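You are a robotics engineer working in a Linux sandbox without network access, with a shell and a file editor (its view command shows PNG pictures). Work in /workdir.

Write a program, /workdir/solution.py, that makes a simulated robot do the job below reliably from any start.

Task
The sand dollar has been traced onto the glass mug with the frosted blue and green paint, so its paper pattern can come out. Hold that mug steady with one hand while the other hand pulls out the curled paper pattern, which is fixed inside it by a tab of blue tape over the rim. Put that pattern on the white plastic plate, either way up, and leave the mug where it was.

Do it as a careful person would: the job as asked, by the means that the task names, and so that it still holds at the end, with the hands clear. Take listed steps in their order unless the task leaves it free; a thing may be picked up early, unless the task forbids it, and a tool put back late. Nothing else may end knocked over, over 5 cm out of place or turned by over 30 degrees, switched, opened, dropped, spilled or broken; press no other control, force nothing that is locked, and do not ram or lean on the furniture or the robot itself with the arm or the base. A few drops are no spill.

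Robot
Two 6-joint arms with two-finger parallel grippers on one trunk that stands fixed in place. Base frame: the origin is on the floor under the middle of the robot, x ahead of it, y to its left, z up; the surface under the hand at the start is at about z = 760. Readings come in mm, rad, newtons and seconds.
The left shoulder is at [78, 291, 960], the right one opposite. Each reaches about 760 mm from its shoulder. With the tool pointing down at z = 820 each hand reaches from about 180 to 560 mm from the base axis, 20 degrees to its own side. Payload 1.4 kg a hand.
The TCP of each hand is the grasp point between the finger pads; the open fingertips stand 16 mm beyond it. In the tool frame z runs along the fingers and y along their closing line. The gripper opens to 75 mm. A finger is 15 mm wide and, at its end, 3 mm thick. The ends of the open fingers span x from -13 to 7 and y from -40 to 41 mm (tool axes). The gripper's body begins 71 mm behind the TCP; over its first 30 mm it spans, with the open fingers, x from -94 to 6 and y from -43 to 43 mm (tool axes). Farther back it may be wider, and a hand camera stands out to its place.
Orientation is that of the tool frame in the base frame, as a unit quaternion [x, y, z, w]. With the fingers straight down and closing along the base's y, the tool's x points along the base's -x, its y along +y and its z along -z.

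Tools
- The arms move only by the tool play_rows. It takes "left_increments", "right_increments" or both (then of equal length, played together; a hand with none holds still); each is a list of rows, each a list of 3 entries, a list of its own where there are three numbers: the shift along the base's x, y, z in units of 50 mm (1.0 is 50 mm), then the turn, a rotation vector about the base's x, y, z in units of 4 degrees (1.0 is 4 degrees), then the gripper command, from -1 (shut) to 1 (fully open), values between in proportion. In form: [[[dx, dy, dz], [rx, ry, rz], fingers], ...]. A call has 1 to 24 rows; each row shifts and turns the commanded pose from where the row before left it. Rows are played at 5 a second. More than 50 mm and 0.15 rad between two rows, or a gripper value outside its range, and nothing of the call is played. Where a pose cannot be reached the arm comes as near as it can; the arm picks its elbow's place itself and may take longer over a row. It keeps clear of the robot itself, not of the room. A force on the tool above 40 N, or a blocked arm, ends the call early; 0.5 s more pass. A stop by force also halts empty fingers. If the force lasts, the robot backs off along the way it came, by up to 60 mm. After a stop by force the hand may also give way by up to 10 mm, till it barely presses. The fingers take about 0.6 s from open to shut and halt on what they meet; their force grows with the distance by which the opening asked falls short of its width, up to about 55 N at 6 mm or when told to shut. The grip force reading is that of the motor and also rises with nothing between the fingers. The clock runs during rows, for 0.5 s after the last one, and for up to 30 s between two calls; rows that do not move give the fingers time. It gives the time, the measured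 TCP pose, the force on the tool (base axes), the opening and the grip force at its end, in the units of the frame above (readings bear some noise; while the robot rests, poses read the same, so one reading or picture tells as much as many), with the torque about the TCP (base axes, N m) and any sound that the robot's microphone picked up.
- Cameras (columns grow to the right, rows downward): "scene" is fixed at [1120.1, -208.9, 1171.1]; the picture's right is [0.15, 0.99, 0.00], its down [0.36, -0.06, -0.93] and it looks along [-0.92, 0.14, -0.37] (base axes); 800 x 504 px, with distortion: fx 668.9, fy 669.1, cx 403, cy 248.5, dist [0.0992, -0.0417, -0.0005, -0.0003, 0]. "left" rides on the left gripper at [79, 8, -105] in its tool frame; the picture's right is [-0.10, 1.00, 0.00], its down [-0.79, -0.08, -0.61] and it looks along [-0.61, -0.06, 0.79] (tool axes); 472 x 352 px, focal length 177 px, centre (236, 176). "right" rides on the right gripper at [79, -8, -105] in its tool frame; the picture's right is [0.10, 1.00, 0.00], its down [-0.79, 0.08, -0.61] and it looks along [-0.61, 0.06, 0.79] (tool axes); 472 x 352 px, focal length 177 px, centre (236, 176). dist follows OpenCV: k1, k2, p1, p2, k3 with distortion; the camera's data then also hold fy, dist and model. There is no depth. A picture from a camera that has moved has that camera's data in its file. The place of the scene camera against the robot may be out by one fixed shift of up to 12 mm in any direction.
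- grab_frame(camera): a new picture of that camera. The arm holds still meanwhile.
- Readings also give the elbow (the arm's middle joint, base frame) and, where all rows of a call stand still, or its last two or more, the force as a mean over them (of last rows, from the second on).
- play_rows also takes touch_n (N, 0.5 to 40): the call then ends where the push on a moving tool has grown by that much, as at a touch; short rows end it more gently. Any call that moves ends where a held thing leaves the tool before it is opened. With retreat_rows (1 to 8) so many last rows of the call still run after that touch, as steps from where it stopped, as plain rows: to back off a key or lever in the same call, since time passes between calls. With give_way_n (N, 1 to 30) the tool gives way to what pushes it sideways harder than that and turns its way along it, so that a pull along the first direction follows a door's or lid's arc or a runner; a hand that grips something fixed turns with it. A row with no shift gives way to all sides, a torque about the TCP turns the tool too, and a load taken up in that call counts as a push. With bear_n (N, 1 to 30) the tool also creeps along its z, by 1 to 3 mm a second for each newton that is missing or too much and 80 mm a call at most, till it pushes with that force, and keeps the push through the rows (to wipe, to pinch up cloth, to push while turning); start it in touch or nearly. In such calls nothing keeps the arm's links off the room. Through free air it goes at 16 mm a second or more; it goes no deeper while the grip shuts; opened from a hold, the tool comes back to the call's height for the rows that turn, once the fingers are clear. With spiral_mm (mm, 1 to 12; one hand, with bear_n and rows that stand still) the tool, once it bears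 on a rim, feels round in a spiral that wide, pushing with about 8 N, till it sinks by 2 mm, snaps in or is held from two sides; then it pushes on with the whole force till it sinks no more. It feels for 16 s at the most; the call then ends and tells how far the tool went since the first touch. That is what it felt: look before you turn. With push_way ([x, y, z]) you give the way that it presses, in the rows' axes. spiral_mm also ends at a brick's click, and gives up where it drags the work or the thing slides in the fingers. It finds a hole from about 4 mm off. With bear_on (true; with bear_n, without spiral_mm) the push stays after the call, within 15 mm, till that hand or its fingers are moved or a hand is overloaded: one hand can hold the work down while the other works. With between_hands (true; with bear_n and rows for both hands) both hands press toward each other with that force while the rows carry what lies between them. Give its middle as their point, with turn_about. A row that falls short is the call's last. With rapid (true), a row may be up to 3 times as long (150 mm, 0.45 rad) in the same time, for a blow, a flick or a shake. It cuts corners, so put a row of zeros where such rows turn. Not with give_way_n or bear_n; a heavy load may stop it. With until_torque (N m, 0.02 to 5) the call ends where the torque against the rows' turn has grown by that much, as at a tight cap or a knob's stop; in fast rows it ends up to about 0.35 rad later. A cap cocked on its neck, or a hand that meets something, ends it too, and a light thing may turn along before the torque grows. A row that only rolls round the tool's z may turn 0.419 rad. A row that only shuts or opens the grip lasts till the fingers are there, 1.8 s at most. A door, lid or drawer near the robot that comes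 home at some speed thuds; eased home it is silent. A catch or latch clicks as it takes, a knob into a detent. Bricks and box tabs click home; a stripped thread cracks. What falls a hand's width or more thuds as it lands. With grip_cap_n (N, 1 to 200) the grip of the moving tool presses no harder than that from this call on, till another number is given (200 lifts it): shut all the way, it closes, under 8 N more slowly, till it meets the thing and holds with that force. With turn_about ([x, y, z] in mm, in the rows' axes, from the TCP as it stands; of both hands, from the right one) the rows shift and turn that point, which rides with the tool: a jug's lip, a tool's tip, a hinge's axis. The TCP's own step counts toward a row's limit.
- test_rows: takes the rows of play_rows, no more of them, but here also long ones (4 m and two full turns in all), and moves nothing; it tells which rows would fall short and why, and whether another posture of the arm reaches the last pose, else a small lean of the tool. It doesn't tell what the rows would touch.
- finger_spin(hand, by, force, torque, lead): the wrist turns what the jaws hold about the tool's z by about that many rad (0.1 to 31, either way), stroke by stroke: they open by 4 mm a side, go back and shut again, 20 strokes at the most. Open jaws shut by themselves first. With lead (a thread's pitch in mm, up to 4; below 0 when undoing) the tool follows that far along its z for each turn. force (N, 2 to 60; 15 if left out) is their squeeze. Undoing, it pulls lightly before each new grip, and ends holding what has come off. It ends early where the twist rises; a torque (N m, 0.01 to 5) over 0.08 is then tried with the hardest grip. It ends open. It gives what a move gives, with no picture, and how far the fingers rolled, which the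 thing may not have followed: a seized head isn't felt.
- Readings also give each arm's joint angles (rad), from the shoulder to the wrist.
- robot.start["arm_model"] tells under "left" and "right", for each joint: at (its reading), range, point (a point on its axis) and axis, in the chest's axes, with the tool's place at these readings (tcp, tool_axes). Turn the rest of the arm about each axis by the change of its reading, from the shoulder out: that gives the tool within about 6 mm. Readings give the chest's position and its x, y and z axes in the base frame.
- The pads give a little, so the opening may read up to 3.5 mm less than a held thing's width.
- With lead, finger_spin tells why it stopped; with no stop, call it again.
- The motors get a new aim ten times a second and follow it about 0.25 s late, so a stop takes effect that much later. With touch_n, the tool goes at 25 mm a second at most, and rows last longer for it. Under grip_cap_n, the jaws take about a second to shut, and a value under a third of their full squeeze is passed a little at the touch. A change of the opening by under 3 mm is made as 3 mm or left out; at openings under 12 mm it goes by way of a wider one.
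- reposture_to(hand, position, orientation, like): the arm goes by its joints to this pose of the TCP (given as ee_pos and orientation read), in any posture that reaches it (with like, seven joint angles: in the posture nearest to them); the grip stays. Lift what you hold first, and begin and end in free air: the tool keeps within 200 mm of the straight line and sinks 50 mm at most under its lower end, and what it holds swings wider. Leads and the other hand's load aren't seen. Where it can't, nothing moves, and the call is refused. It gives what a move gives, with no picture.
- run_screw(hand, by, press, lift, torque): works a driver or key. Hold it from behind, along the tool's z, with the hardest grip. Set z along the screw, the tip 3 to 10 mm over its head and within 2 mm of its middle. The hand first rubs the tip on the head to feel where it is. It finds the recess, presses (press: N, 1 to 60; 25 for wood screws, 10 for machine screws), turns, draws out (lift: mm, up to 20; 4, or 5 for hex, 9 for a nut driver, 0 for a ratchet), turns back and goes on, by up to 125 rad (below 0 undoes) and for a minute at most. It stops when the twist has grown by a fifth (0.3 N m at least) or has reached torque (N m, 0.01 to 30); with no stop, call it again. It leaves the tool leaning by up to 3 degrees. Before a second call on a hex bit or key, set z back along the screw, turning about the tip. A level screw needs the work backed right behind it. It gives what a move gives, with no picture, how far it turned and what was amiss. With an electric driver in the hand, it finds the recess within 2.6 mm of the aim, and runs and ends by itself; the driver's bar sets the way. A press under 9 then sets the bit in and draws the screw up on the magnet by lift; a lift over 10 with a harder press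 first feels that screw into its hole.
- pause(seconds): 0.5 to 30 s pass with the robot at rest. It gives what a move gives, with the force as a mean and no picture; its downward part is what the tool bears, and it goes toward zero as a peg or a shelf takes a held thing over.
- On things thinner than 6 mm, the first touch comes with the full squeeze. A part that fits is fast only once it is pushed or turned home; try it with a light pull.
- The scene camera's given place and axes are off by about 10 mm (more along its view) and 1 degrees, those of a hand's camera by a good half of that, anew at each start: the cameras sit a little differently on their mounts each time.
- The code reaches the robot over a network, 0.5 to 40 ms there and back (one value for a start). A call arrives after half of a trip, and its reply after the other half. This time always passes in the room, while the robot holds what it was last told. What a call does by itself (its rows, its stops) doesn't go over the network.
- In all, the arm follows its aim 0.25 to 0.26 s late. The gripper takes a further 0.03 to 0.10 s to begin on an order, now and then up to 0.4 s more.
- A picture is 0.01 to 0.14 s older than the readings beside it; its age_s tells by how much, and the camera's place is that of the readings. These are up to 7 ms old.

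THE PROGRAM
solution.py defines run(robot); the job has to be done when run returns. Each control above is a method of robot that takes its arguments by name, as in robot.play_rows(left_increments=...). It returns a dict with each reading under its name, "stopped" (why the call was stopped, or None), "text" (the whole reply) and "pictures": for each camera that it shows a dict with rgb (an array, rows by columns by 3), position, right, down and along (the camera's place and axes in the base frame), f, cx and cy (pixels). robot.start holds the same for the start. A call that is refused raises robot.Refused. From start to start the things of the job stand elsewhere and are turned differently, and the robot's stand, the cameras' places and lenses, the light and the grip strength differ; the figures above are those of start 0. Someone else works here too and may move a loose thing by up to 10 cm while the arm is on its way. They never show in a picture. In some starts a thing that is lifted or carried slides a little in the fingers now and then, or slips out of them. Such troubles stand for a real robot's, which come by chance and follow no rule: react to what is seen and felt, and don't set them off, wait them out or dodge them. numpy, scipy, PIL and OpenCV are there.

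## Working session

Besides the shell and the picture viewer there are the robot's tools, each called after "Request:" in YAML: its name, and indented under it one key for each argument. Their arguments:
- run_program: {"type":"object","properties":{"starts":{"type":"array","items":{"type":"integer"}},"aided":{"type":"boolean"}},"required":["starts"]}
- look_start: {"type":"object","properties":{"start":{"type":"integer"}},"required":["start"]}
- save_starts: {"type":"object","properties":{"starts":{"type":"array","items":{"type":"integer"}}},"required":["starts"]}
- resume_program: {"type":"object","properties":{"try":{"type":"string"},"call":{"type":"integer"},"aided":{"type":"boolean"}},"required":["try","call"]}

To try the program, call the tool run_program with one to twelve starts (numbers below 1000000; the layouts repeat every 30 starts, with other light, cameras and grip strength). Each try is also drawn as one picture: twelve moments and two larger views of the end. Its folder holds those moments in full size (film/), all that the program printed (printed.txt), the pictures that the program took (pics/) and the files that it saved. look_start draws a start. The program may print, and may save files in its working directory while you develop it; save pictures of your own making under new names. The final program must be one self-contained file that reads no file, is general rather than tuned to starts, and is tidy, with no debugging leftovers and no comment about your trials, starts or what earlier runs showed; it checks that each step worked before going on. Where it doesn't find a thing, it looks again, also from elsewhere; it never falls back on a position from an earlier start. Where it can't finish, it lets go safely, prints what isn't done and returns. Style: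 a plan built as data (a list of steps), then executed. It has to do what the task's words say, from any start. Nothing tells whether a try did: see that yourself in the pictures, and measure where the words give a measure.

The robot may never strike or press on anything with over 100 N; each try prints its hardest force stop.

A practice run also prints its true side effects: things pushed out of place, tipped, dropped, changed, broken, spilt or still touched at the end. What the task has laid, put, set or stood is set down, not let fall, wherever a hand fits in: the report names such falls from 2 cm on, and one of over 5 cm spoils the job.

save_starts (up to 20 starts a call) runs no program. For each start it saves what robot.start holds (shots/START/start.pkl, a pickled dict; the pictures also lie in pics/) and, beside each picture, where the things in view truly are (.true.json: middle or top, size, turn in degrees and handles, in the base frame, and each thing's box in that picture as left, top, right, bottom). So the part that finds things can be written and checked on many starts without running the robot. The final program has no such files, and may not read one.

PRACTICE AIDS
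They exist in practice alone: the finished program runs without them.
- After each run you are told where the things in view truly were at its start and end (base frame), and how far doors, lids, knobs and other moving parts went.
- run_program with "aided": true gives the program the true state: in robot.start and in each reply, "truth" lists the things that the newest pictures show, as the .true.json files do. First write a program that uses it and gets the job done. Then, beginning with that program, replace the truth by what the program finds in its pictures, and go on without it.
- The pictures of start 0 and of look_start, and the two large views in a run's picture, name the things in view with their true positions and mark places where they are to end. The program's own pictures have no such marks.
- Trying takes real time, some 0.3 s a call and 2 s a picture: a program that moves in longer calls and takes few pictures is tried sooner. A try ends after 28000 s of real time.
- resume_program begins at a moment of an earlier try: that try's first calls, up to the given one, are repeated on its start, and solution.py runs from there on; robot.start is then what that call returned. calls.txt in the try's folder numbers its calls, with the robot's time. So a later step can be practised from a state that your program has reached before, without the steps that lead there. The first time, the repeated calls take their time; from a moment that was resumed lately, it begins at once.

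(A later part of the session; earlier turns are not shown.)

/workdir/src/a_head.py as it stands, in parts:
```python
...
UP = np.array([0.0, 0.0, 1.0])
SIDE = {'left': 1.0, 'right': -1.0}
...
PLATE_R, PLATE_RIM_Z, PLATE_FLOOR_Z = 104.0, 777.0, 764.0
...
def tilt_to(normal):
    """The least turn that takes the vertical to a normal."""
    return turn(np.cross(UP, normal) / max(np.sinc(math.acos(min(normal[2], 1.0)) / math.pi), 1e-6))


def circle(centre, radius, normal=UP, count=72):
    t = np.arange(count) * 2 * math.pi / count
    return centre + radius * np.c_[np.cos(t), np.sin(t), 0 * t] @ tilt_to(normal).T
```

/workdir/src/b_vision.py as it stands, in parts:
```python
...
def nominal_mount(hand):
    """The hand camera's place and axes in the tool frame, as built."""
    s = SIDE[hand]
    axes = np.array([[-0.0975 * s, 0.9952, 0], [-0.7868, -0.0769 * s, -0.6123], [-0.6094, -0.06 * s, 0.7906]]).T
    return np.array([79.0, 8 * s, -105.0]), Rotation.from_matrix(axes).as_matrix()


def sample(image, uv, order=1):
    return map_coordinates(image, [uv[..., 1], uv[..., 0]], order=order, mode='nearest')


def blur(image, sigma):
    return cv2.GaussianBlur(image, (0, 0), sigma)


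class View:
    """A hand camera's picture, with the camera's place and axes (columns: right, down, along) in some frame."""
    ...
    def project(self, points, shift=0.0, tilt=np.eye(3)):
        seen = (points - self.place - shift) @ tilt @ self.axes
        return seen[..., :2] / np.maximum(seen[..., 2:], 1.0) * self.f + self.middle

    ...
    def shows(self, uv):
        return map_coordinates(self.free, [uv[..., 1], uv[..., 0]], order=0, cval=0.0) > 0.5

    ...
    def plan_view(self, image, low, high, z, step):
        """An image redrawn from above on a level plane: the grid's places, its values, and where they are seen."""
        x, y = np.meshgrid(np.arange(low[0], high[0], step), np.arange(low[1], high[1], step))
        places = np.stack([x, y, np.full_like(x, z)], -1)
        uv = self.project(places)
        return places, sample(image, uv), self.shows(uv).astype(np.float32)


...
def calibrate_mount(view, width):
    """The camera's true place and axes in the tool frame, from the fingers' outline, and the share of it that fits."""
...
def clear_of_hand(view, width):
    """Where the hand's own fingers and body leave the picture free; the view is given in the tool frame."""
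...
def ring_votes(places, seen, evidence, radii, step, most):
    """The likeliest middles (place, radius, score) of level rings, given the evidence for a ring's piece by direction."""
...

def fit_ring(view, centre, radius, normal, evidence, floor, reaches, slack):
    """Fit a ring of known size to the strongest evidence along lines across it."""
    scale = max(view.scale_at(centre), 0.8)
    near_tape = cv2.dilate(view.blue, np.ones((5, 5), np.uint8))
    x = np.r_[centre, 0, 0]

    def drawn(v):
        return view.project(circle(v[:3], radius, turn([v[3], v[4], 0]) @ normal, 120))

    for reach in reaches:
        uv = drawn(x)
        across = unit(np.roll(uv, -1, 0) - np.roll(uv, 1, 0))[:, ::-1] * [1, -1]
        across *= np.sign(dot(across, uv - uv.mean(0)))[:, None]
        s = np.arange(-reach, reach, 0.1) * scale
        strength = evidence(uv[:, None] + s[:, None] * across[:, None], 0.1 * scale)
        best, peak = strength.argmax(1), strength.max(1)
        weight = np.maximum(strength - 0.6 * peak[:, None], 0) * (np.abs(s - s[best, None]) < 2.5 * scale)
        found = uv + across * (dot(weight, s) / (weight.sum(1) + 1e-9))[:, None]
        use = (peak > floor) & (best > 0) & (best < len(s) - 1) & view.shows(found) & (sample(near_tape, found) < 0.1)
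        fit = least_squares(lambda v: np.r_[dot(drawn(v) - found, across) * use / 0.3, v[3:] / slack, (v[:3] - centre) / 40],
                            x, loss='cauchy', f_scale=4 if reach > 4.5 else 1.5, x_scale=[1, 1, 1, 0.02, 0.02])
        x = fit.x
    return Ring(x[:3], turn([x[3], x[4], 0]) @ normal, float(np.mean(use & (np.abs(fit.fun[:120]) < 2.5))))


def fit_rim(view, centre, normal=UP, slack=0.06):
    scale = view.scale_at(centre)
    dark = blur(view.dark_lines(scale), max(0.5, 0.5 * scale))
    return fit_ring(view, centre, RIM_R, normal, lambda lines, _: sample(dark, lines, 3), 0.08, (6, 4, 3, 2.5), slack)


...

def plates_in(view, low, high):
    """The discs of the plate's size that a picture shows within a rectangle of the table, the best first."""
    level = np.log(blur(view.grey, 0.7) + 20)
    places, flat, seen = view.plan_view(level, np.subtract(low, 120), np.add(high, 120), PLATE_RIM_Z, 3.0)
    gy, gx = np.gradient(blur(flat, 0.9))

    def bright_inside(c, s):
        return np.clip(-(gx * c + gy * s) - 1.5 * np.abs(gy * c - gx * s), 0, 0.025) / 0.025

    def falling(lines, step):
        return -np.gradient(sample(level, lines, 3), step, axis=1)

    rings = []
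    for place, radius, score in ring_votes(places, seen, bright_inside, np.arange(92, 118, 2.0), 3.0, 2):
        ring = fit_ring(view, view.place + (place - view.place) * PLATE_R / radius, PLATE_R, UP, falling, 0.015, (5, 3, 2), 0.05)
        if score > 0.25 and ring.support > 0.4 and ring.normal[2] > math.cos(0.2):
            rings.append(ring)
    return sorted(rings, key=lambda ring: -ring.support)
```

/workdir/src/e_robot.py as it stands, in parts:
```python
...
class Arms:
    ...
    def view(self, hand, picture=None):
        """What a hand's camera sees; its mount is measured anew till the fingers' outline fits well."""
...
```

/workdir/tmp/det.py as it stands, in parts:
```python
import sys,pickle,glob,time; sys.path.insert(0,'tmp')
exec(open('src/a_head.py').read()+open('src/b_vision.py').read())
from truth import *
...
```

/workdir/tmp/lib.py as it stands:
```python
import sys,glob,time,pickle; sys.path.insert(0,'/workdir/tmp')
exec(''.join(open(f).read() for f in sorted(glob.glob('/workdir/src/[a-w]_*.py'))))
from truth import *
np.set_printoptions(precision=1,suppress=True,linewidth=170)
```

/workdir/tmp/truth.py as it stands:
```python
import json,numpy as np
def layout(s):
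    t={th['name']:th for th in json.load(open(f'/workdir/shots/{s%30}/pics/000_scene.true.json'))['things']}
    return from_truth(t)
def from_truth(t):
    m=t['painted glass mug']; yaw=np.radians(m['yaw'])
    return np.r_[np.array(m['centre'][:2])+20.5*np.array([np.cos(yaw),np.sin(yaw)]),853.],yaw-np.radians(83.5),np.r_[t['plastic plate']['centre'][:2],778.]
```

Request:
run_program:
  starts: [0,14,7]
  aided: true

```text
start 0: the program crashed; ended at 52 s after 42 calls; force stops 0; side effects: pattern is still touched; picture: runs/009_start0/film.png
truly, at the start (base frame, mm): painted glass mug middle [465.0, 138.0, 807.0], turned -123.0 degrees; taped pattern middle [412.0, 130.0, 822.0], turned -123.0 degrees; plastic plate middle [413.0, -216.0, 769.0], turned -47.0 degrees
truly, at the end (base frame, mm): painted glass mug middle [466.0, 136.0, 807.0], turned -122.0 degrees; taped pattern middle [410.0, -210.0, 860.0], turned 175.0 degrees; plastic plate middle [413.0, -216.0, 769.0], turned -47.0 degrees; mixing cup middle [670.0, -385.0, 780.0], turned -90.0 degrees; stirring stick middle [620.0, -500.0, 761.0], turned -84.0 degrees; blue-stained cup middle [813.0, -127.0, 820.0], turned -90.0 degrees
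7, 0.1) []
  ring right [457.8 130.  864.4] [-3.8 -0.2] sup 0.53 tab 153.0 cam h 70
  ring right [459.  129.5 864.7] [-4.  0.] sup 0.53 tab 153.8 cam h 72
  ring right [458.1 129.2 865.4] [-3.8 -0.1] sup 0.48 tab 149.5 cam h 38
  ring right [489.9 141.  863. ] [-4.6  1.1] sup 0.36 tab None cam h 16
   err [-0.5 -0.2 -0.3]
pinched t 33.7 ('l', [503.6, 109.3, 856.8], [1.3, -0.2, 3.1], 5.6, 27.4) ('r', [406.2, 153.1, 866.8], [0.2, -0.4, 2.6], 9.4, 31.2) ['heard: pop']
   truth [('painted glass mug', {'centre': [464.0, 137.0, 808.0], 'size': [153.0, 112.0, 94.0], 'yaw': -122.0, 'tilt': 2, 'foot_top_z': [759.0, 857.0]}), ('taped pattern', {'centre': [412.0, 129.0, 819.0], 'size': [56.0, 41.0, 77.0], 'yaw': -124.0, 'tilt': 2, 'foot_top_z': [780.0, 859.0]})]
pull t 34.9 ('l', [503.6, 109.3, 856.8], [0.6, -0.1, 2.8], 5.6, 27.5) ('r', [406.3, 153.2, 867.5], [-1.9, -4.1, -1.1], 9.4, 31.6) []
pull t 36.6 ('l', [503.5, 109.3, 856.8], [0.8, -0.1, 2.4], 5.6, 27.3) ('r', [406.2, 149.3, 901.9], [3.2, 3.6, -3.1], 9.4, 31.3) []
pull t 38.3 ('l', [503.5, 109.3, 856.8], [1.5, 0.1, 1.8], 5.6, 27.6) ('r', [405.3, 147.7, 934.2], [0.0, -0.4, -1.7], 9.4, 30.6) []
pull t 39.8 ('l', [503.5, 109.3, 856.8], [2.0, 0.1, 1.7], 5.6, 27.5) ('r', [405.6, 149.1, 962.3], [-0.5, -0.7, -2.8], 9.4, 30.9) []
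   truth [('painted glass mug', {'centre': [464.0, 137.0, 808.0], 'size': [153.0, 112.0, 94.0], 'yaw': -122.0, 'tilt': 2, 'foot_top_z': [759.0, 857.0]}), ('taped pattern', {'centre': [408.0, 127.0, 913.0], 'size': [56.0, 41.0, 77.0], 'yaw': -125.0, 'tilt': 1, 'foot_top_z': [874.0, 953.0]})]
free t 42.5 ('l', [505.8, 109.6, 888.2], [-7.7, 1.9, -3.3], 29.6, 0.0) ('r', [405.6, 149.3, 962.7], [-0.2, -0.3, -3.0], 9.4, 30.2) []
parked t 46.4 ('l', [308.4, 465.6, 1051.8], [3.2, 1.0, 1.9], 29.6, 0.0) ('r', [405.6, 149.5, 963.3], [0.3, 0.2, -1.3], 9.4, 30.6) []
lay [ 15.7 -32.3  36.7] [ 0.6  0.6 -0.5]
over plate t 51.9 ('l', [308.2, 465.6, 1051.7], [1.8, 0.2, 1.9], 29.6, 0.1) ('r', [428.6, -245.8, 877.9], [3.5, -0.7, -2.5], 9.4, 30.6) []
  plates []
Traceback (most recent call last):
  File "solution.py", line 682, in run
    T=tilt_to(ring.normal); fl=ring.centre-(PLATE_RIM_Z-PLATE_FLOOR_Z)*ring.normal
              ^^^^^^^^^^^
AttributeError: 'NoneType' object has no attribute 'normal'

start 14: the program ran to its end; ended at 69 s after 77 calls; force stops 0; side effects: none; picture: runs/009_start14/film.png
truly, at the start (base frame, mm): painted glass mug middle [353.0, 39.0, 807.0], turned -47.0 degrees; taped pattern middle [348.0, -14.0, 822.0], turned -47.0 degrees; plastic plate middle [407.0, -233.0, 769.0], turned -4.0 degrees; blank glass mug middle [613.0, 631.0, 807.0], turned 70.0 degrees; masking tape roll middle [691.0, 259.0, 772.0], turned -65.0 degrees
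truly, at the end (base frame, mm): painted glass mug middle [355.0, 39.0, 807.0], turned -45.0 degrees; taped pattern middle [410.0, -228.0, 769.0], turned 80.0 degrees; plastic plate middle [407.0, -233.0, 769.0], turned -4.0 degrees; mixing cup middle [620.0, -435.0, 780.0], turned -90.0 degrees; stirring stick middle [570.0, -550.0, 761.0], turned -84.0 degrees; blue-stained cup middle [763.0, -177.0, 820.0], turned -90.0 degrees
, 822.0]})]
  plates [(array([ 397.3, -227.7,  783.7]), array([-3.3, -4. ]), 0.44)]
open t 62.7 ('l', [304.0, 463.9, 1048.1], [1.2, 0.1, -1.1], 29.8, 0.1) ('r', [368.1, -227.1, 808.3], [-0.6, 0.7, 2.5], 18.5, 0.0) []
   truth [('painted glass mug', {'centre': [355.0, 39.0, 807.0], 'size': [153.0, 112.0, 94.0], 'yaw': -45.0, 'tilt': 0, 'foot_top_z': [760.0, 854.0]}), ('taped pattern', {'centre': [416.0, -227.0, 778.0], 'size': [56.0, 41.0, 77.0], 'yaw': 58.0, 'tilt': 70, 'foot_top_z': [737.0, 820.0]})]
open t 64.1 ('l', [304.0, 464.0, 1048.2], [0.6, -0.6, -1.3], 29.8, 0.0) ('r', [367.3, -227.3, 807.6], [-1.6, -1.2, 2.6], 30.5, 0.1) []
   truth [('painted glass mug', {'centre': [355.0, 39.0, 807.0], 'size': [153.0, 112.0, 94.0], 'yaw': -45.0, 'tilt': 0, 'foot_top_z': [760.0, 854.0]}), ('taped pattern', {'centre': [415.0, -227.0, 775.0], 'size': [56.0, 41.0, 77.0], 'yaw': 61.0, 'tilt': 76, 'foot_top_z': [736.0, 814.0]})]
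back t 65.3 ('l', [304.0, 464.0, 1048.3], [-0.3, 0.7, -1.7], 29.8, 0.0) ('r', [354.5, -222.9, 805.0], [1.3, -2.0, -1.6], 30.5, 0.2) []
   truth [('painted glass mug', {'centre': [355.0, 39.0, 807.0], 'size': [153.0, 112.0, 94.0], 'yaw': -45.0, 'tilt': 0, 'foot_top_z': [760.0, 854.0]}), ('taped pattern', {'centre': [411.0, -231.0, 770.0], 'size': [56.0, 41.0, 77.0], 'yaw': 71.0, 'tilt': 86, 'foot_top_z': [736.0, 804.0]})]
back t 66.6 ('l', [304.0, 464.0, 1048.3], [0.2, -0.1, -1.2], 29.8, 0.2) ('r', [341.2, -216.7, 806.3], [0.3, -2.0, -1.8], 30.5, 0.0) []
   truth [('painted glass mug', {'centre': [355.0, 39.0, 807.0], 'size': [153.0, 112.0, 94.0], 'yaw': -45.0, 'tilt': 0, 'foot_top_z': [760.0, 854.0]}), ('taped pattern', {'centre': [410.0, -228.0, 769.0], 'size': [56.0, 41.0, 77.0], 'yaw': 80.0, 'tilt': 102, 'foot_top_z': [732.0, 805.0]})]
back t 67.8 ('l', [304.0, 464.1, 1048.4], [0.6, -0.6, -0.2], 29.8, 0.0) ('r', [328.4, -210.3, 808.2], [2.6, -2.5, -3.5], 30.5, 0.2) []
   truth [('painted glass mug', {'centre': [355.0, 39.0, 807.0], 'size': [153.0, 112.0, 94.0], 'yaw': -45.0, 'tilt': 0, 'foot_top_z': [760.0, 854.0]}), ('taped pattern', {'centre': [410.0, -228.0, 769.0], 'size': [56.0, 41.0, 77.0], 'yaw': 80.0, 'tilt': 102, 'foot_top_z': [732.0, 805.0]})]
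   truth [('painted glass mug', {'centre': [355.0, 39.0, 807.0], 'size': [153.0, 112.0, 94.0], 'yaw': -45.0, 'tilt': 0, 'foot_top_z': [760.0, 854.0]}), ('taped pattern', {'centre': [410.0, -228.0, 769.0], 'size': [56.0, 41.0, 77.0], 'yaw': 80.0, 'tilt': 102, 'foot_top_z': [732.0, 805.0]})]

start 7: the program crashed; ended at 59 s after 55 calls; force stops 0; side effects: pattern is still touched; picture: runs/009_start7/film.png
truly, at the start (base frame, mm): painted glass mug middle [416.0, 249.0, 807.0], turned 151.0 degrees; taped pattern middle [404.0, 301.0, 822.0], turned 151.0 degrees; plastic plate middle [355.0, -153.0, 769.0], turned 24.0 degrees; masking tape roll middle [691.0, 359.0, 772.0], turned -65.0 degrees
truly, at the end (base frame, mm): painted glass mug middle [419.0, 249.0, 807.0], turned 148.0 degrees; taped pattern middle [362.0, -151.0, 872.0], turned -169.0 degrees; plastic plate middle [355.0, -153.0, 769.0], turned 24.0 degrees; mixing cup middle [620.0, -335.0, 780.0], turned -90.0 degrees; stirring stick middle [570.0, -450.0, 761.0], turned -84.0 degrees; blue-stained cup middle [763.0, -77.0, 820.0], turned -90.0 degrees; paper towel middle [762.0, 33.0, 761.0], its own corners [[631.0, 61.0, 761.0], [687.0, -78.0, 761.0], [893.0, 5.0, 761.0], [838.0, 143.0, 761.0]], 100% lying open; soft-grip round brush middle [749.0, 52.0, 764.0], turned 22.0 degrees
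]
  ring left [399.3 261.3 851. ] [-0.2  0.5] sup 0.72 tab 60.0 cam h 162
  ring left [399.9 262.1 851.4] [-0.1  0.7] sup 0.62 tab 60.0 cam h 148
  ring left [400.1 263.  851.8] [-0.5  1.3] sup 0.58 tab 59.5 cam h 122
  ring left [399.8 262.4 851.4] [-0.4  1.1] sup 0.53 tab 58.8 cam h 89
   err [-0.9  1.1  0.4]
pinched t 38.3 ('l', [422.9, 310.5, 857.1], [-0.5, -0.1, 0.8], 9.9, 29.9) ('r', [409.0, 214.2, 859.9], [-2.1, -3.5, -0.4], 5.1, 23.2) ['heard: pop']
   truth [('painted glass mug', {'centre': [419.0, 249.0, 808.0], 'size': [153.0, 112.0, 94.0], 'yaw': 148.0, 'tilt': 2, 'foot_top_z': [758.0, 859.0]}), ('taped pattern', {'centre': [410.0, 301.0, 820.0], 'size': [56.0, 41.0, 77.0], 'yaw': 146.0, 'tilt': 3, 'foot_top_z': [780.0, 860.0]})]
pull t 39.5 ('l', [423.6, 311.4, 863.9], [-3.8, -0.3, -1.1], 9.9, 30.0) ('r', [409.0, 214.3, 859.9], [-1.0, -3.8, -1.4], 5.1, 23.1) []
pull t 41.2 ('l', [422.9, 313.2, 893.1], [0.6, -0.7, -2.9], 9.9, 30.1) ('r', [409.0, 214.4, 859.9], [-2.1, -3.5, -0.6], 5.1, 22.7) []
pull t 42.9 ('l', [421.8, 313.2, 928.1], [2.2, -0.1, -0.7], 9.6, 28.0) ('r', [409.0, 214.4, 860.0], [-0.9, -4.1, -1.0], 5.1, 22.1) []
pull t 44.4 ('l', [420.7, 312.5, 953.1], [-1.9, -0.9, -2.9], 9.6, 28.1) ('r', [408.9, 214.5, 860.0], [-0.2, -2.2, -0.9], 5.1, 23.0) []
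   truth [('painted glass mug', {'centre': [419.0, 249.0, 809.0], 'size': [153.0, 112.0, 94.0], 'yaw': 148.0, 'tilt': 2, 'foot_top_z': [758.0, 859.0]}), ('taped pattern', {'centre': [408.0, 307.0, 915.0], 'size': [56.0, 41.0, 77.0], 'yaw': 146.0, 'tilt': 5, 'foot_top_z': [875.0, 956.0]})]
free t 47.1 ('l', [420.9, 312.3, 953.4], [-1.1, 0.1, -2.3], 9.6, 28.0) ('r', [408.0, 208.9, 886.4], [-3.2, -6.1, -3.7], 30.1, 0.1) []
parked t 53.2 ('l', [421.3, 312.4, 953.9], [-0.4, -0.7, -2.1], 9.6, 28.2) ('r', [304.6, -464.9, 1061.4], [3.9, -2.8, 3.2], 30.1, 0.0) []
lay [-1.3 39.5 38.2] [ 0.4 -0.8 -0.4]
over plate t 58.5 ('l', [357.2, -114.7, 881.9], [0.6, 0.5, 1.7], 9.6, 28.2) ('r', [304.4, -464.9, 1061.3], [3.5, -1.3, 1.2], 30.1, 0.1) []
  plates []
Traceback (most recent call last):
  File "solution.py", line 682, in run
    T=tilt_to(ring.normal); fl=ring.centre-(PLATE_RIM_Z-PLATE_FLOOR_Z)*ring.normal
              ^^^^^^^^^^^
AttributeError: 'NoneType' object has no attribute 'normal'
```

```bash
cd /workdir; grep -A12 '^lay' runs/009_start14/printed.txt | cut -c1-400; cat > tmp/q.py <<'EOF'
from lib import *
ims=[]
for s,ks in ((0,[-1]),(7,[-1]),(14,[-3,-2,-1])):
    L=pickle.load(open(f'runs/009_start{s}/log.pkl','rb'))
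    for k in ks:
        h,rgb,f,mid,place,axes,plate=L[k]
        v=View(dict(rgb=rgb,f=f,cx=mid[0]+.5,cy=mid[1]+.5),place,axes)
        im=np.ascontiguousarray(rgb[...,::-1])
        for u in v.project(circle(plate,104)): cv2.circle(im,(int(u[0]),int(u[1])),0,(0,0,255),-1)
        ims.append(im)
ims.append(cv2.imread(sorted(glob.glob('runs/009_start14/pics/*_right.png'))[-1]))
cv2.imwrite('tmp/z.png',np.vstack([np.hstack(ims[:3]),np.hstack(ims[3:])]))
EOF
python tmp/q.py
```

```text
lay [-41.3  -6.5  36.1] [ 0.8 -0.4 -0.4]
over plate t 55.6 ('l', [304.2, 464.0, 1047.7], [-0.3, -0.6, -1.3], 29.8, 0.0) ('r', [365.4, -238.2, 875.4], [2.7, 2.9, -1.9], 9.5, 24.5) []
  plates [(array([ 410. , -219.6,  786.9]), array([-1.5, -0.8]), 0.42), (array([ 403. , -223.9,  782.6]), array([-1. , -1.6]), 0.41)]
lower t 57.0 ('l', [304.2, 464.0, 1047.7], [0.5, -1.5, -1.5], 29.8, 0.1) ('r', [365.0, -228.5, 880.6], [-1.2, -4.0, 0.9], 9.5, 24.7) []
   truth [('painted glass mug', {'centre': [355.0, 39.0, 807.0], 'size': [153.0, 112.0, 94.0], 'yaw': -45.0, 'tilt': 0, 'foot_top_z': [760.0, 854.0]}), ('taped pattern', {'centre': [414.0, -229.0, 854.0], 'size': [56.0, 41.0, 77.0], 'yaw': 60.0, 'tilt': 71, 'foot_top_z': [814.0, 894.0]})]
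  plates [(array([ 403.1, -223.3,  774.9]), array([1. , 0.7]), 0.42)]
lower t 59.4 ('l', [304.0, 463.9, 1048.0], [1.2, 0.3, -2.0], 29.8, 0.0) ('r', [367.4, -225.9, 839.0], [-0.3, 0.4, 3.4], 9.5, 24.8) []
   truth [('painted glass mug', {'centre': [355.0, 39.0, 807.0], 'size': [153.0, 112.0, 94.0], 'yaw': -45.0, 'tilt': 0, 'foot_top_z': [760.0, 854.0]}), ('taped pattern', {'centre': [417.0, -226.0, 813.0], 'size': [56.0, 41.0, 77.0], 'yaw': 60.0, 'tilt': 72, 'foot_top_z': [773.0, 853.0]})]
  plates [(array([ 400.7, -225.7,  773.5]), array([-0.3, -2.3]), 0.48), (array([ 399. , -225.3,  776.7]), array([ 1.1, -2.1]), 0.47)]
lower t 61.0 ('l', [304.0, 463.9, 1048.1], [0.8, 0.8, -1.1], 29.8, 0.0) ('r', [367.4, -226.6, 808.7], [-0.4, 1.0, 3.8], 9.5, 23.9) []
   truth [('painted glass mug', {'centre': [355.0, 39.0, 807.0], 'size': [153.0, 112.0, 94.0], 'yaw': -45.0, 'tilt': 0, 'foot_top_z': [760.0, 854.0]}), ('taped pattern', {'centre': [417.0, -226.0, 782.0], 'size': [56.0, 41.0, 77.0], 'yaw': 60.0, 'tilt': 71, 'foot_top_z': [742.0, 822.0]})]
  plates [(array([ 397.3, -227.7,  783.7]), array([-3.3, -4. ]), 0.44)]
open t 62.7 ('l', [304.0, 463.9, 1048.1], [1.2, 0.1, -1.1], 29.8, 0.1) ('r', [368.1, -227.1, 808.3], [-0.6, 0.7, 2.5], 18.5, 0.0) []
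```

View /workdir/tmp/z.png

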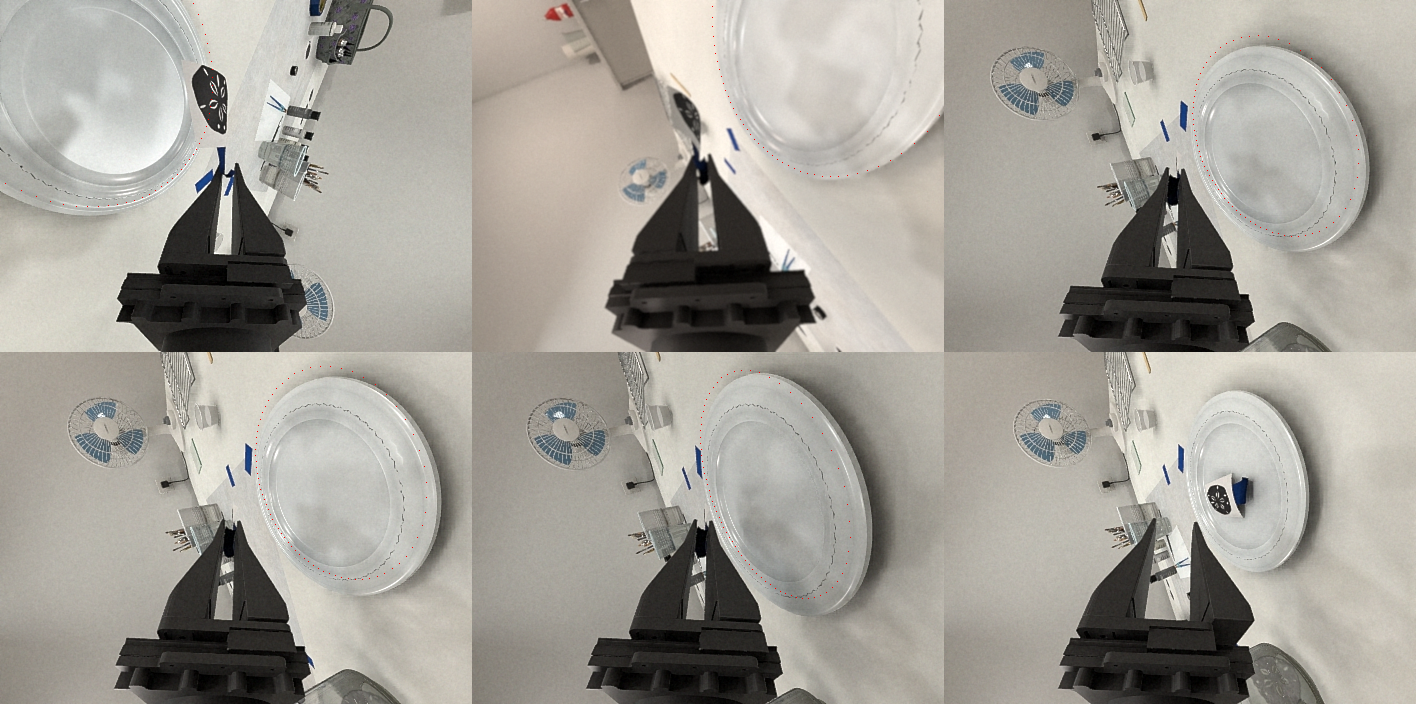

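```bash
cd /workdir; cat > tmp/q.py <<'EOF'
from lib import *
ims=[]
def ch(rgb):
    l=np.log(blur(rgb.astype(np.float32),1.0)+10); c=l[...,2]-0.5*(l[...,0]+l[...,1]); c=c-np.median(c)
    return np.clip(128+c*1200,0,255).astype(np.uint8)
for s,ks in ((0,[-1]),(7,[-1]),(14,[-3,-1])):
    L=pickle.load(open(f'runs/009_start{s}/log.pkl','rb'))
    for k in ks: ims.append(ch(L[k][1]))
for s in (2,8,12,15,17,19,20,26):
    L=pickle.load(open(f'runs/007_start{s}/log.pkl','rb'))
    ims.append(ch([r['pictures'][c]['rgb'] for tag,c,r,rd in L if c=='right'][0]))
cv2.imwrite('tmp/z.png',np.vstack([np.hstack(ims[i:i+4]) for i in (0,4,8)]))
EOF
python tmp/q.py
```

```text
(no output)
```

View /workdir/tmp/z.png

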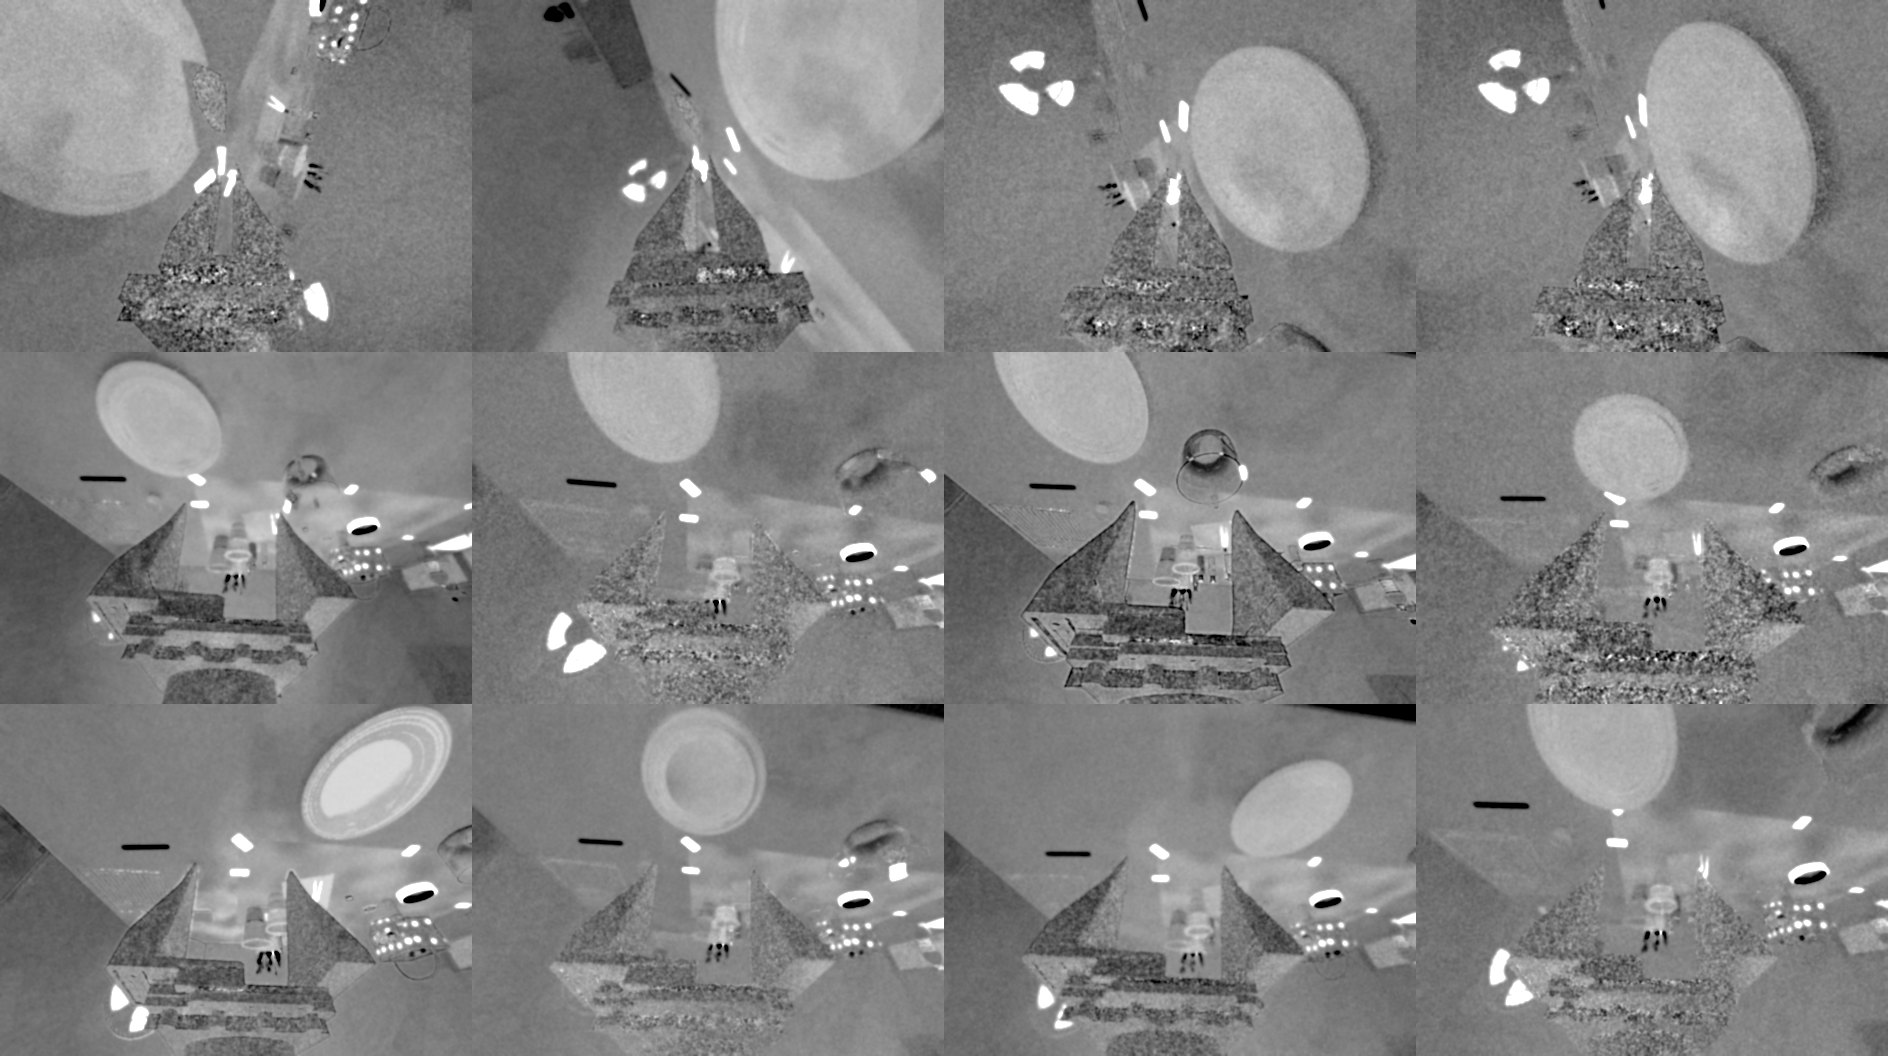

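```bash
cd /workdir; python - <<'EOF'
s=open('src/b_vision.py').read()
a=s.index('def plates_in')
s=s[:a]+'''def coolness(view):
    """How much bluer than the table each pixel is; the white plate is a little so, in light and shade alike."""
    level = np.log(blur(view.rgb, 1.0) + 10)
    tint = level[..., 2] - level[..., :2].mean(2)
    return np.clip(tint - np.median(tint[view.free > 0]), -0.05, 0.08)


def fit_plate(view, centre, normal=UP, slack=0.06):
    cool = blur(coolness(view), 0.8)
    return fit_ring(view, centre, PLATE_R, normal, lambda lines, step: -np.gradient(sample(cool, lines, 3), step, axis=1),
                    0.004, (8, 5, 3, 3), slack, 0.5)


def plates_in(view, low, high):
    """The discs of the plate's size that a picture shows within a rectangle of the table, the best first."""
    places, flat, seen = view.plan_view(coolness(view), np.subtract(low, 130), np.add(high, 130), PLATE_RIM_Z, 3.0)
    gy, gx = np.gradient(blur(flat, 1.5))

    def cool_inside(c, s):
        return np.clip(-(gx * c + gy * s) - np.abs(gy * c - gx * s), 0, 0.005) / 0.005

    rings = []
    for place, radius, _ in ring_votes(places, seen, cool_inside, np.arange(86, 128, 3.0), 3.0, 2):
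        ring = fit_plate(view, view.place + (place - view.place) * PLATE_R / radius)
        if ring.support > 0.35 and ring.normal[2] > math.cos(0.2):
            rings.append(ring)
    return sorted(rings, key=lambda ring: -ring.support)
'''
s=s.replace("def fit_ring(view, centre, radius, normal, evidence, floor, reaches, slack):","def fit_ring(view, centre, radius, normal, evidence, floor, reaches, slack, noise):")
s=s.replace("* use / 0.3,","* use / noise,").replace("0.08, (6, 4, 3, 2.5), slack)","0.08, (6, 4, 3, 2.5), slack, 0.3)")
open('src/b_vision.py','w').write(s)
EOF
cat > tmp/q.py <<'EOF'
from lib import *
def pose(r,h): return np.array(r[h+'_ee_pos'],float), Rotation.from_quat(r[h+'_orientation']).as_matrix()
def mk(pic,rd,h):
    C,A,g=calibrate_mount(View(pic,*nominal_mount(h)),rd[h+'_width']); p,R=pose(rd,h)
    v=View(pic,p+R@C,R@A); v.free=clear_of_hand(View(pic,C,A),rd[h+'_width']); return v,p
def level(r,p): return p+tilt_to(r.normal).T@(r.centre-p)
def test(s,tag,pic,rd,h):
    mug,tab,plate=layout(s); v,p=mk(pic,rd,h); t=time.time(); ps=plates_in(v,(260,-540),(660,300))
    vis=v.shows(v.project(circle(plate,104))).mean()
    if vis>.3 or ps: print(s,tag,h[0],'vis %.2f'%vis,*['%s %.2f n%s;'%(level(r,p)-plate,r.support,np.degrees(r.normal[:2])) for r in ps],'%.1fs'%(time.time()-t))
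for s,ks in ((0,[-1]),(7,[-1]),(14,[-3,-2,-1])):
    L=pickle.load(open(f'runs/009_start{s}/log.pkl','rb'))
    for k in ks:
        h,rgb,f,mid,place,axes,plate=L[k]
        v=View(dict(rgb=rgb,f=f,cx=mid[0]+.5,cy=mid[1]+.5),place,axes); v.free=(blur(v.grey,2)>70).astype(np.float32)
        print(s,*['%s %.2f n%s;'%(r.centre-plate,r.support,np.degrees(r.normal[:2])) for r in plates_in(v,plate[:2]-100,plate[:2]+100)])
for s in (2,8,12,15,17,19,20,26):
    for tag,c,r,rd in pickle.load(open(f'runs/007_start{s}/log.pkl','rb')): test(s,tag,r['pictures'][c],rd,c)
for s in range(0,30):
    d=pickle.load(open(f'shots/{s}/start.pkl','rb'))
    for h in SIDE: test(s,'s',d['pictures'][h],d,h)
EOF
python tmp/q.py
```

```text
0 [ 2.6 -7.4 -1.6] 0.44 n[-2.9  1.6]; [ 2.3 -7.2 -1.5] 0.44 n[-2.8  1.7];
7 [-0.7 -0.3  0.1] 0.57 n[-3.2 -1.9]; [ 1.4 -0.2 -0.5] 0.57 n[-2.9 -1.5];
14 [-4.2  8.8  8.3] 0.93 n[-4.4 -3.7]; [-3.6  8.9  9.1] 0.82 n[-3.5 -3.6];
14 [-4.8  9.9  6.7] 0.96 n[-4.  -3.8]; [-4.   9.7  7.4] 0.86 n[-3.1 -3.8];
14 [-7.1  7.3  6.7] 0.71 n[-3.6 -3.7]; [-7.1  7.4  6.7] 0.70 n[-3.6 -3.7];
2 a l vis 0.33 0.5s
2 a r vis 1.00 [-4.5 -1.7 -4.1] 0.92 n[5.3 1.8]; [-4.5 -1.7 -4.1] 0.92 n[5.3 1.8]; 0.5s
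2 b l vis 1.00 [ 7.7 18.5 -5. ] 0.93 n[1.9 1.1]; [ 7.7 18.5 -5. ] 0.93 n[1.9 1.1]; 0.4s
2 b r vis 1.00 [-1.2  2.2 -5.5] 0.95 n[ 5.8 -0.6]; [-1.2  2.2 -5.5] 0.95 n[ 5.8 -0.6]; 0.5s
8 a r vis 0.68 [-4.5  6.7  3.9] 0.65 n[-0.1 -0.8]; [-3.3  6.9  3.8] 0.65 n[ 0.2 -0.7]; 0.5s
8 b l vis 0.67 [ 12.4  16.2 -10. ] 0.68 n[1.8 0.7]; [12.4 16.3 -9.8] 0.68 n[1.8 0.7]; 0.5s
8 b r vis 0.65 [ 3.6 -1.7  4.5] 0.68 n[-0.7 -1.1]; [ 3.6 -1.7  4.6] 0.68 n[-0.7 -1.1]; 0.5s
12 a r vis 0.72 [-4.6  2.9  1.1] 0.69 n[ 0.9 -0.2]; [-4.6  2.9  1.2] 0.69 n[ 0.9 -0.2]; 0.4s
12 b l vis 0.72 [22.1 22.1 -1.1] 0.72 n[2.4 1.9]; [22.1 22.1 -1.2] 0.72 n[2.4 1.9]; 0.5s
12 b r vis 0.74 [ 1.  -0.6  1.7] 0.72 n[ 1.  -0.6]; [ 1.  -0.6  1.7] 0.72 n[ 1.  -0.6]; 0.4s
15 a l vis 0.50 [  8.8  -4.8 -52.2] 0.44 n[-1.9  1.7]; [  6.2   0.9 -43.3] 0.43 n[-1.5  1.4]; 0.5s
15 a r vis 1.00 [-7.3  0.9 -0.8] 0.81 n[-1.   0.3]; [-7.2  0.9 -0.7] 0.81 n[-1.   0.3]; 0.5s
15 b l vis 1.00 [-3.6 13.1 -4.6] 0.86 n[-0.6  0.6]; [-3.6 13.1 -4.6] 0.86 n[-0.6  0.6]; 0.4s
15 b r vis 1.00 [-3.8 -4.6  2.1] 0.87 n[ 0.3 -0.3]; [-3.8 -4.6  2.1] 0.87 n[ 0.3 -0.3]; 0.4s
17 a l vis 0.83 [3.2 6.1 5. ] 0.89 n[-3.4  1.7]; [3.2 6.1 5. ] 0.89 n[-3.4  1.7]; 0.4s
17 a r vis 1.00 [-4.8 -6.7 -0.7] 1.00 n[-1.7  0.2]; [50.5 22.  -1.9] 0.63 n[5.9 1.9]; 0.5s
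17 b l vis 0.60 [-3.9 -7.3 12.3] 0.66 n[-2.8  3.8]; [-4.  -7.3 12.3] 0.66 n[-2.8  3.8]; 0.4s
17 b r vis 0.47 [ -8.1 -10.8   1. ] 0.50 n[-0.9  1.2]; [-8.1 -9.5 -0.1] 0.49 n[-1.   1.2]; 0.5s
19 a l vis 0.44 [  7.8  12.9 -26.3] 0.46 n[-5.8  3.5]; [  4.4  21.8 -10. ] 0.45 n[-5.   2.9]; 0.5s
19 a r vis 1.00 [-2.8 -2.7  3.3] 0.94 n[ 1.7 -2. ]; [-33.7 -28.7 -33.8] 0.67 n[-7.6 -4.8]; 0.5s
19 b l vis 1.00 [-1.1  1.9  4.3] 0.97 n[-4.   4.3]; [-1.1  1.9  4.3] 0.97 n[-4.   4.3]; 0.4s
19 b r vis 1.00 [  0.7 -10.   -2. ] 1.00 n[ 0.  -3.5]; [  0.7 -10.   -2. ] 1.00 n[ 0.  -3.5]; 0.4s
20 a l vis 1.00 [-4.5  5.5  3.3] 0.95 n[-2.4 -0.2]; [-4.5  5.5  3.3] 0.95 n[-2.4 -0.2]; 0.4s
20 a r vis 1.00 [ 2.8 -9.3  0.9] 0.94 n[-1.6 -0.1]; [ 2.8 -9.3  0.9] 0.94 n[-1.6 -0.1]; 0.5s
20 b l vis 0.93 [-1.8 -5.6 10.8] 0.95 n[-2.6  0.9]; [-1.9 -5.6 10.8] 0.95 n[-2.6  0.9]; 0.5s
20 b r vis 0.67 [  3.4 -17.1  -3.2] 0.62 n[-0.5  0.7]; [  3.4 -17.1  -3.3] 0.62 n[-0.5  0.7]; 0.5s
26 a r vis 0.71 [-6.6  2.6 -0.6] 0.58 n[1.9 0.5]; [-6.7  2.4 -0.5] 0.58 n[1.9 0.4]; 0.5s
26 b l vis 0.75 [-8.  10.7 -4.9] 0.55 n[-0.9  1.7]; [-8.4 10.9 -3.9] 0.55 n[-1.   1.7]; 0.5s
26 b r vis 0.71 [ 0.  -3.7 -2.2] 0.55 n[ 2.5 -2.1]; [ 0.  -3.7 -2.2] 0.55 n[ 2.5 -2.1]; 0.5s
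0 s l vis 1.00 [-13.1  12.6  -2.6] 1.00 n[2.8 1. ]; [-32.7  22.9  31.2] 0.68 n[ 2.2 -1.7]; 0.5s
0 s r vis 0.92 [ 0.6 12.4  2.3] 0.91 n[ 0.2 -1.1]; [ 0.6 12.4  2.3] 0.91 n[ 0.2 -1.1]; 0.4s
1 s l vis 0.60 [-26.9  23.  -17.1] 0.74 n[ 0.2 -2.8]; [-27.   23.3 -16.7] 0.74 n[ 0.2 -2.8]; 0.4s
1 s r vis 0.92 [ -5.3 -12.    3.6] 0.93 n[3.  0.9]; [ -5.3 -12.    3.6] 0.93 n[3.  0.9]; 0.5s
2 s r vis 0.53 0.4s
3 s l vis 0.62 [ -6.1   1.7 -12.6] 0.43 n[-6.   4.8]; [-7.1  4.2 -9.3] 0.43 n[-5.8  4.7]; 0.5s
3 s r vis 0.85 [-8.8 -3.4  3.2] 0.81 n[-0.7  0.3]; [-8.8 -3.4  3.2] 0.81 n[-0.7  0.3]; 0.5s
4 s l vis 1.00 [-19.8   7.7  -3.8] 0.89 n[1.8 2.3]; [-19.8   7.7  -3.8] 0.89 n[1.8 2.3]; 0.5s
4 s r vis 0.86 [-14.8  -9.4   0.9] 0.88 n[4.1 0.7]; [-14.8  -9.4   0.9] 0.88 n[4.1 0.7]; 0.5s
5 s l vis 0.90 [-15.2   4.8  -2.7] 0.75 n[-2.3  1.3]; [-15.2   4.8  -2.7] 0.75 n[-2.3  1.3]; 0.6s
5 s r vis 0.86 [-13.7   0.4   2.9] 0.80 n[ 0.4 -2.1]; [-13.7   0.4   2.9] 0.80 n[ 0.3 -2.1]; 0.7s
6 s l vis 0.62 [-16.6  12.3  -7.6] 0.62 n[1.8 0.4]; [-16.6  12.2  -7.7] 0.62 n[1.8 0.4]; 0.5s
6 s r vis 0.97 [-2.2  0.8  3.4] 0.97 n[0.6 1.2]; [-2.2  0.8  3.4] 0.97 n[0.6 1.2]; 0.4s
7 s l vis 0.40 [-32.7 -20.4 -41. ] 0.36 n[-2.5  1.9]; 0.4s
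7 s r vis 0.86 [-6.6  4.4  4.6] 0.82 n[-0.1 -1.7]; [-6.6  4.4  4.6] 0.82 n[-0.1 -1.7]; 0.4s
8 s r vis 0.92 [-10.5   4.    3.1] 0.93 n[-0.4 -0.3]; [-10.5   4.    3.1] 0.93 n[-0.4 -0.3]; 0.4s
9 s r vis 0.92 [-6.9  6.   4. ] 0.82 n[-0.3 -3.1]; [-34.7  -0.6  -0.8] 0.67 n[-6.  -4.6]; 0.5s
10 s l vis 0.75 [-18.4   2.5  -2.4] 0.79 n[-1. -0.]; [-18.4   2.4  -2.5] 0.79 n[-1. -0.]; 0.4s
10 s r vis 0.61 [-5.2  7.4  3.2] 0.59 n[ 0.7 -0.1]; [-5.2  7.4  3.2] 0.58 n[ 0.7 -0.1]; 0.4s
11 s r vis 0.83 [-6.8  3.5  2.1] 0.86 n[ 1.9 -1.6]; [-6.8  3.5  2.1] 0.86 n[ 1.9 -1.5]; 0.4s
12 s r vis 0.86 [-5.6 -2.2  3. ] 0.88 n[ 0.9 -0.1]; [-5.6 -2.2  3. ] 0.88 n[ 0.9 -0.1]; 0.4s
13 s l vis 0.62 [17.9 41.9 -6.5] 0.84 n[-5.9 -0.9]; [17.8 42.1 -6.3] 0.84 n[-5.9 -0.9]; 0.4s
13 s r vis 0.76 [-6.   4.2  0.2] 0.79 n[ 1.3 -0.5]; [-6.   4.2  0.2] 0.79 n[ 1.3 -0.5]; 0.4s
14 s l vis 0.00 [385.5 -11.9  -2.9] 0.58 n[-0.1 -4.1]; [384.8 -11.1  -3.9] 0.55 n[-0.1 -4. ]; 0.5s
14 s r vis 0.92 [-6.3  1.7  4.1] 0.91 n[-2.5 -0.8]; [-6.3  1.7  4.1] 0.91 n[-2.6 -0.8]; 0.6s
15 s r vis 0.81 [-8.3  5.  -1.4] 0.80 n[-0.7  0.3]; [-8.3  5.  -1.4] 0.80 n[-0.7  0.3]; 0.7s
16 s l vis 1.00 [-16.9   0.1   0.9] 1.00 n[-1.5  2.7]; [-16.9   0.1   0.9] 1.00 n[-1.5  2.7]; 0.7s
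16 s r vis 0.86 [-3.6 -3.7  2.6] 0.87 n[2.  0.1]; [-3.6 -3.7  2.6] 0.87 n[2.  0.1]; 0.6s
17 s l vis 0.40 [ -4.8  24.9 -17.6] 0.55 n[-2. -2.]; [ -7.9  31.  -12. ] 0.55 n[-1.7 -2.1]; 0.5s
17 s r vis 0.75 [-4.7  6.2  5. ] 0.73 n[-0.6 -0.4]; [-4.7  6.2  5. ] 0.73 n[-0.6 -0.4]; 0.6s
18 s r vis 0.89 [-5.2  0.7  1.7] 0.88 n[0.8 0.9]; [-5.2  0.7  1.7] 0.88 n[0.8 0.9]; 0.7s
19 s l vis 1.00 [ -4.4  13.  -12.1] 0.93 n[-4.4  3.7]; [ -4.4  13.  -12.1] 0.93 n[-4.4  3.7]; 0.5s
19 s r vis 0.82 [-14.1  -1.4  -0.3] 0.81 n[ 1.4 -0.8]; [-14.1  -1.4  -0.3] 0.81 n[ 1.4 -0.8]; 0.5s
20 s l vis 0.58 [-35.   26.5  23.6] 0.38 n[-4.3 -2.3]; [-34.3  25.4  21.8] 0.38 n[-4.3 -2.1]; 0.5s
20 s r vis 0.74 [-8.9  4.8  9.3] 0.68 n[-1.2 -0.8]; [-8.9  4.8  9.4] 0.68 n[-1.1 -0.8]; 0.4s
21 s l vis 0.85 [-2.8  6.3 -2.3] 0.78 n[-2.4  2.1]; [-2.8  6.3 -2.3] 0.78 n[-2.4  2.1]; 0.5s
21 s r vis 0.88 [-6.7 -1.7  3.3] 0.87 n[1.  0.6]; [-6.7 -1.7  3.3] 0.87 n[1.  0.6]; 0.4s
22 s l vis 0.00 [ 359.2  262.6 -105. ] 0.38 n[-3.   2.7]; [ 360.   261.8 -107.8] 0.37 n[-3.1  2.8]; 0.5s
22 s r vis 0.85 [-2.5  7.1  1.8] 0.85 n[1.2 1.3]; [-2.5  7.1  1.8] 0.85 n[1.2 1.3]; 0.4s
23 s l vis 1.00 [-7.1 22.  -1.1] 0.93 n[ 4.3 -2.9]; [-7.1 22.  -1.1] 0.93 n[ 4.3 -2.9]; 0.4s
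23 s r vis 0.90 [-5.7 11.   4.2] 0.88 n[-4.1 -1.5]; [-5.5 10.4  4.8] 0.87 n[-4.  -1.7]; 0.5s
24 s l vis 0.46 [-16.   12.2  -3.4] 0.42 n[1.4 1.4]; [-14.7   8.3  -8.9] 0.42 n[1.1 1.6]; 0.4s
24 s r vis 0.86 [-2.6 -5.3  3.7] 0.88 n[3. 1.]; [-2.6 -5.3  3.7] 0.88 n[3. 1.]; 0.4s
25 s l vis 0.35 0.5s
25 s r vis 0.88 [-0.5 14.2  3.4] 0.85 n[-4.4  1. ]; [-0.5 14.2  3.4] 0.85 n[-4.4  1. ]; 0.4s
26 s r vis 0.86 [-7.6  0.1  2.5] 0.75 n[2.7 0.8]; [-7.6  0.1  2.5] 0.75 n[2.7 0.8]; 0.4s
27 s l vis 1.00 [-13.1   8.9  -4.1] 1.00 n[3.3 0.8]; [-13.1   8.9  -4.1] 1.00 n[3.3 0.8]; 0.5s
27 s r vis 0.81 [-12.4  -6.    2.5] 0.79 n[ 1.8 -1. ]; [-12.4  -6.    2.5] 0.79 n[ 1.8 -1. ]; 0.5s
28 s r vis 0.88 [-4.   3.1  2.7] 0.81 n[1.4 2.6]; [-4.   3.1  2.7] 0.81 n[1.4 2.6]; 0.4s
29 s l vis 1.00 [ 22.4  18.6 -11.6] 0.88 n[-1.2  1.6]; [ 22.4  18.6 -11.6] 0.88 n[-1.2  1.6]; 0.4s
29 s r vis 0.83 [-1.7  1.1  0.7] 0.82 n[1.4 1.6]; [-1.7  1.1  0.7] 0.82 n[1.4 1.6]; 0.4s
```

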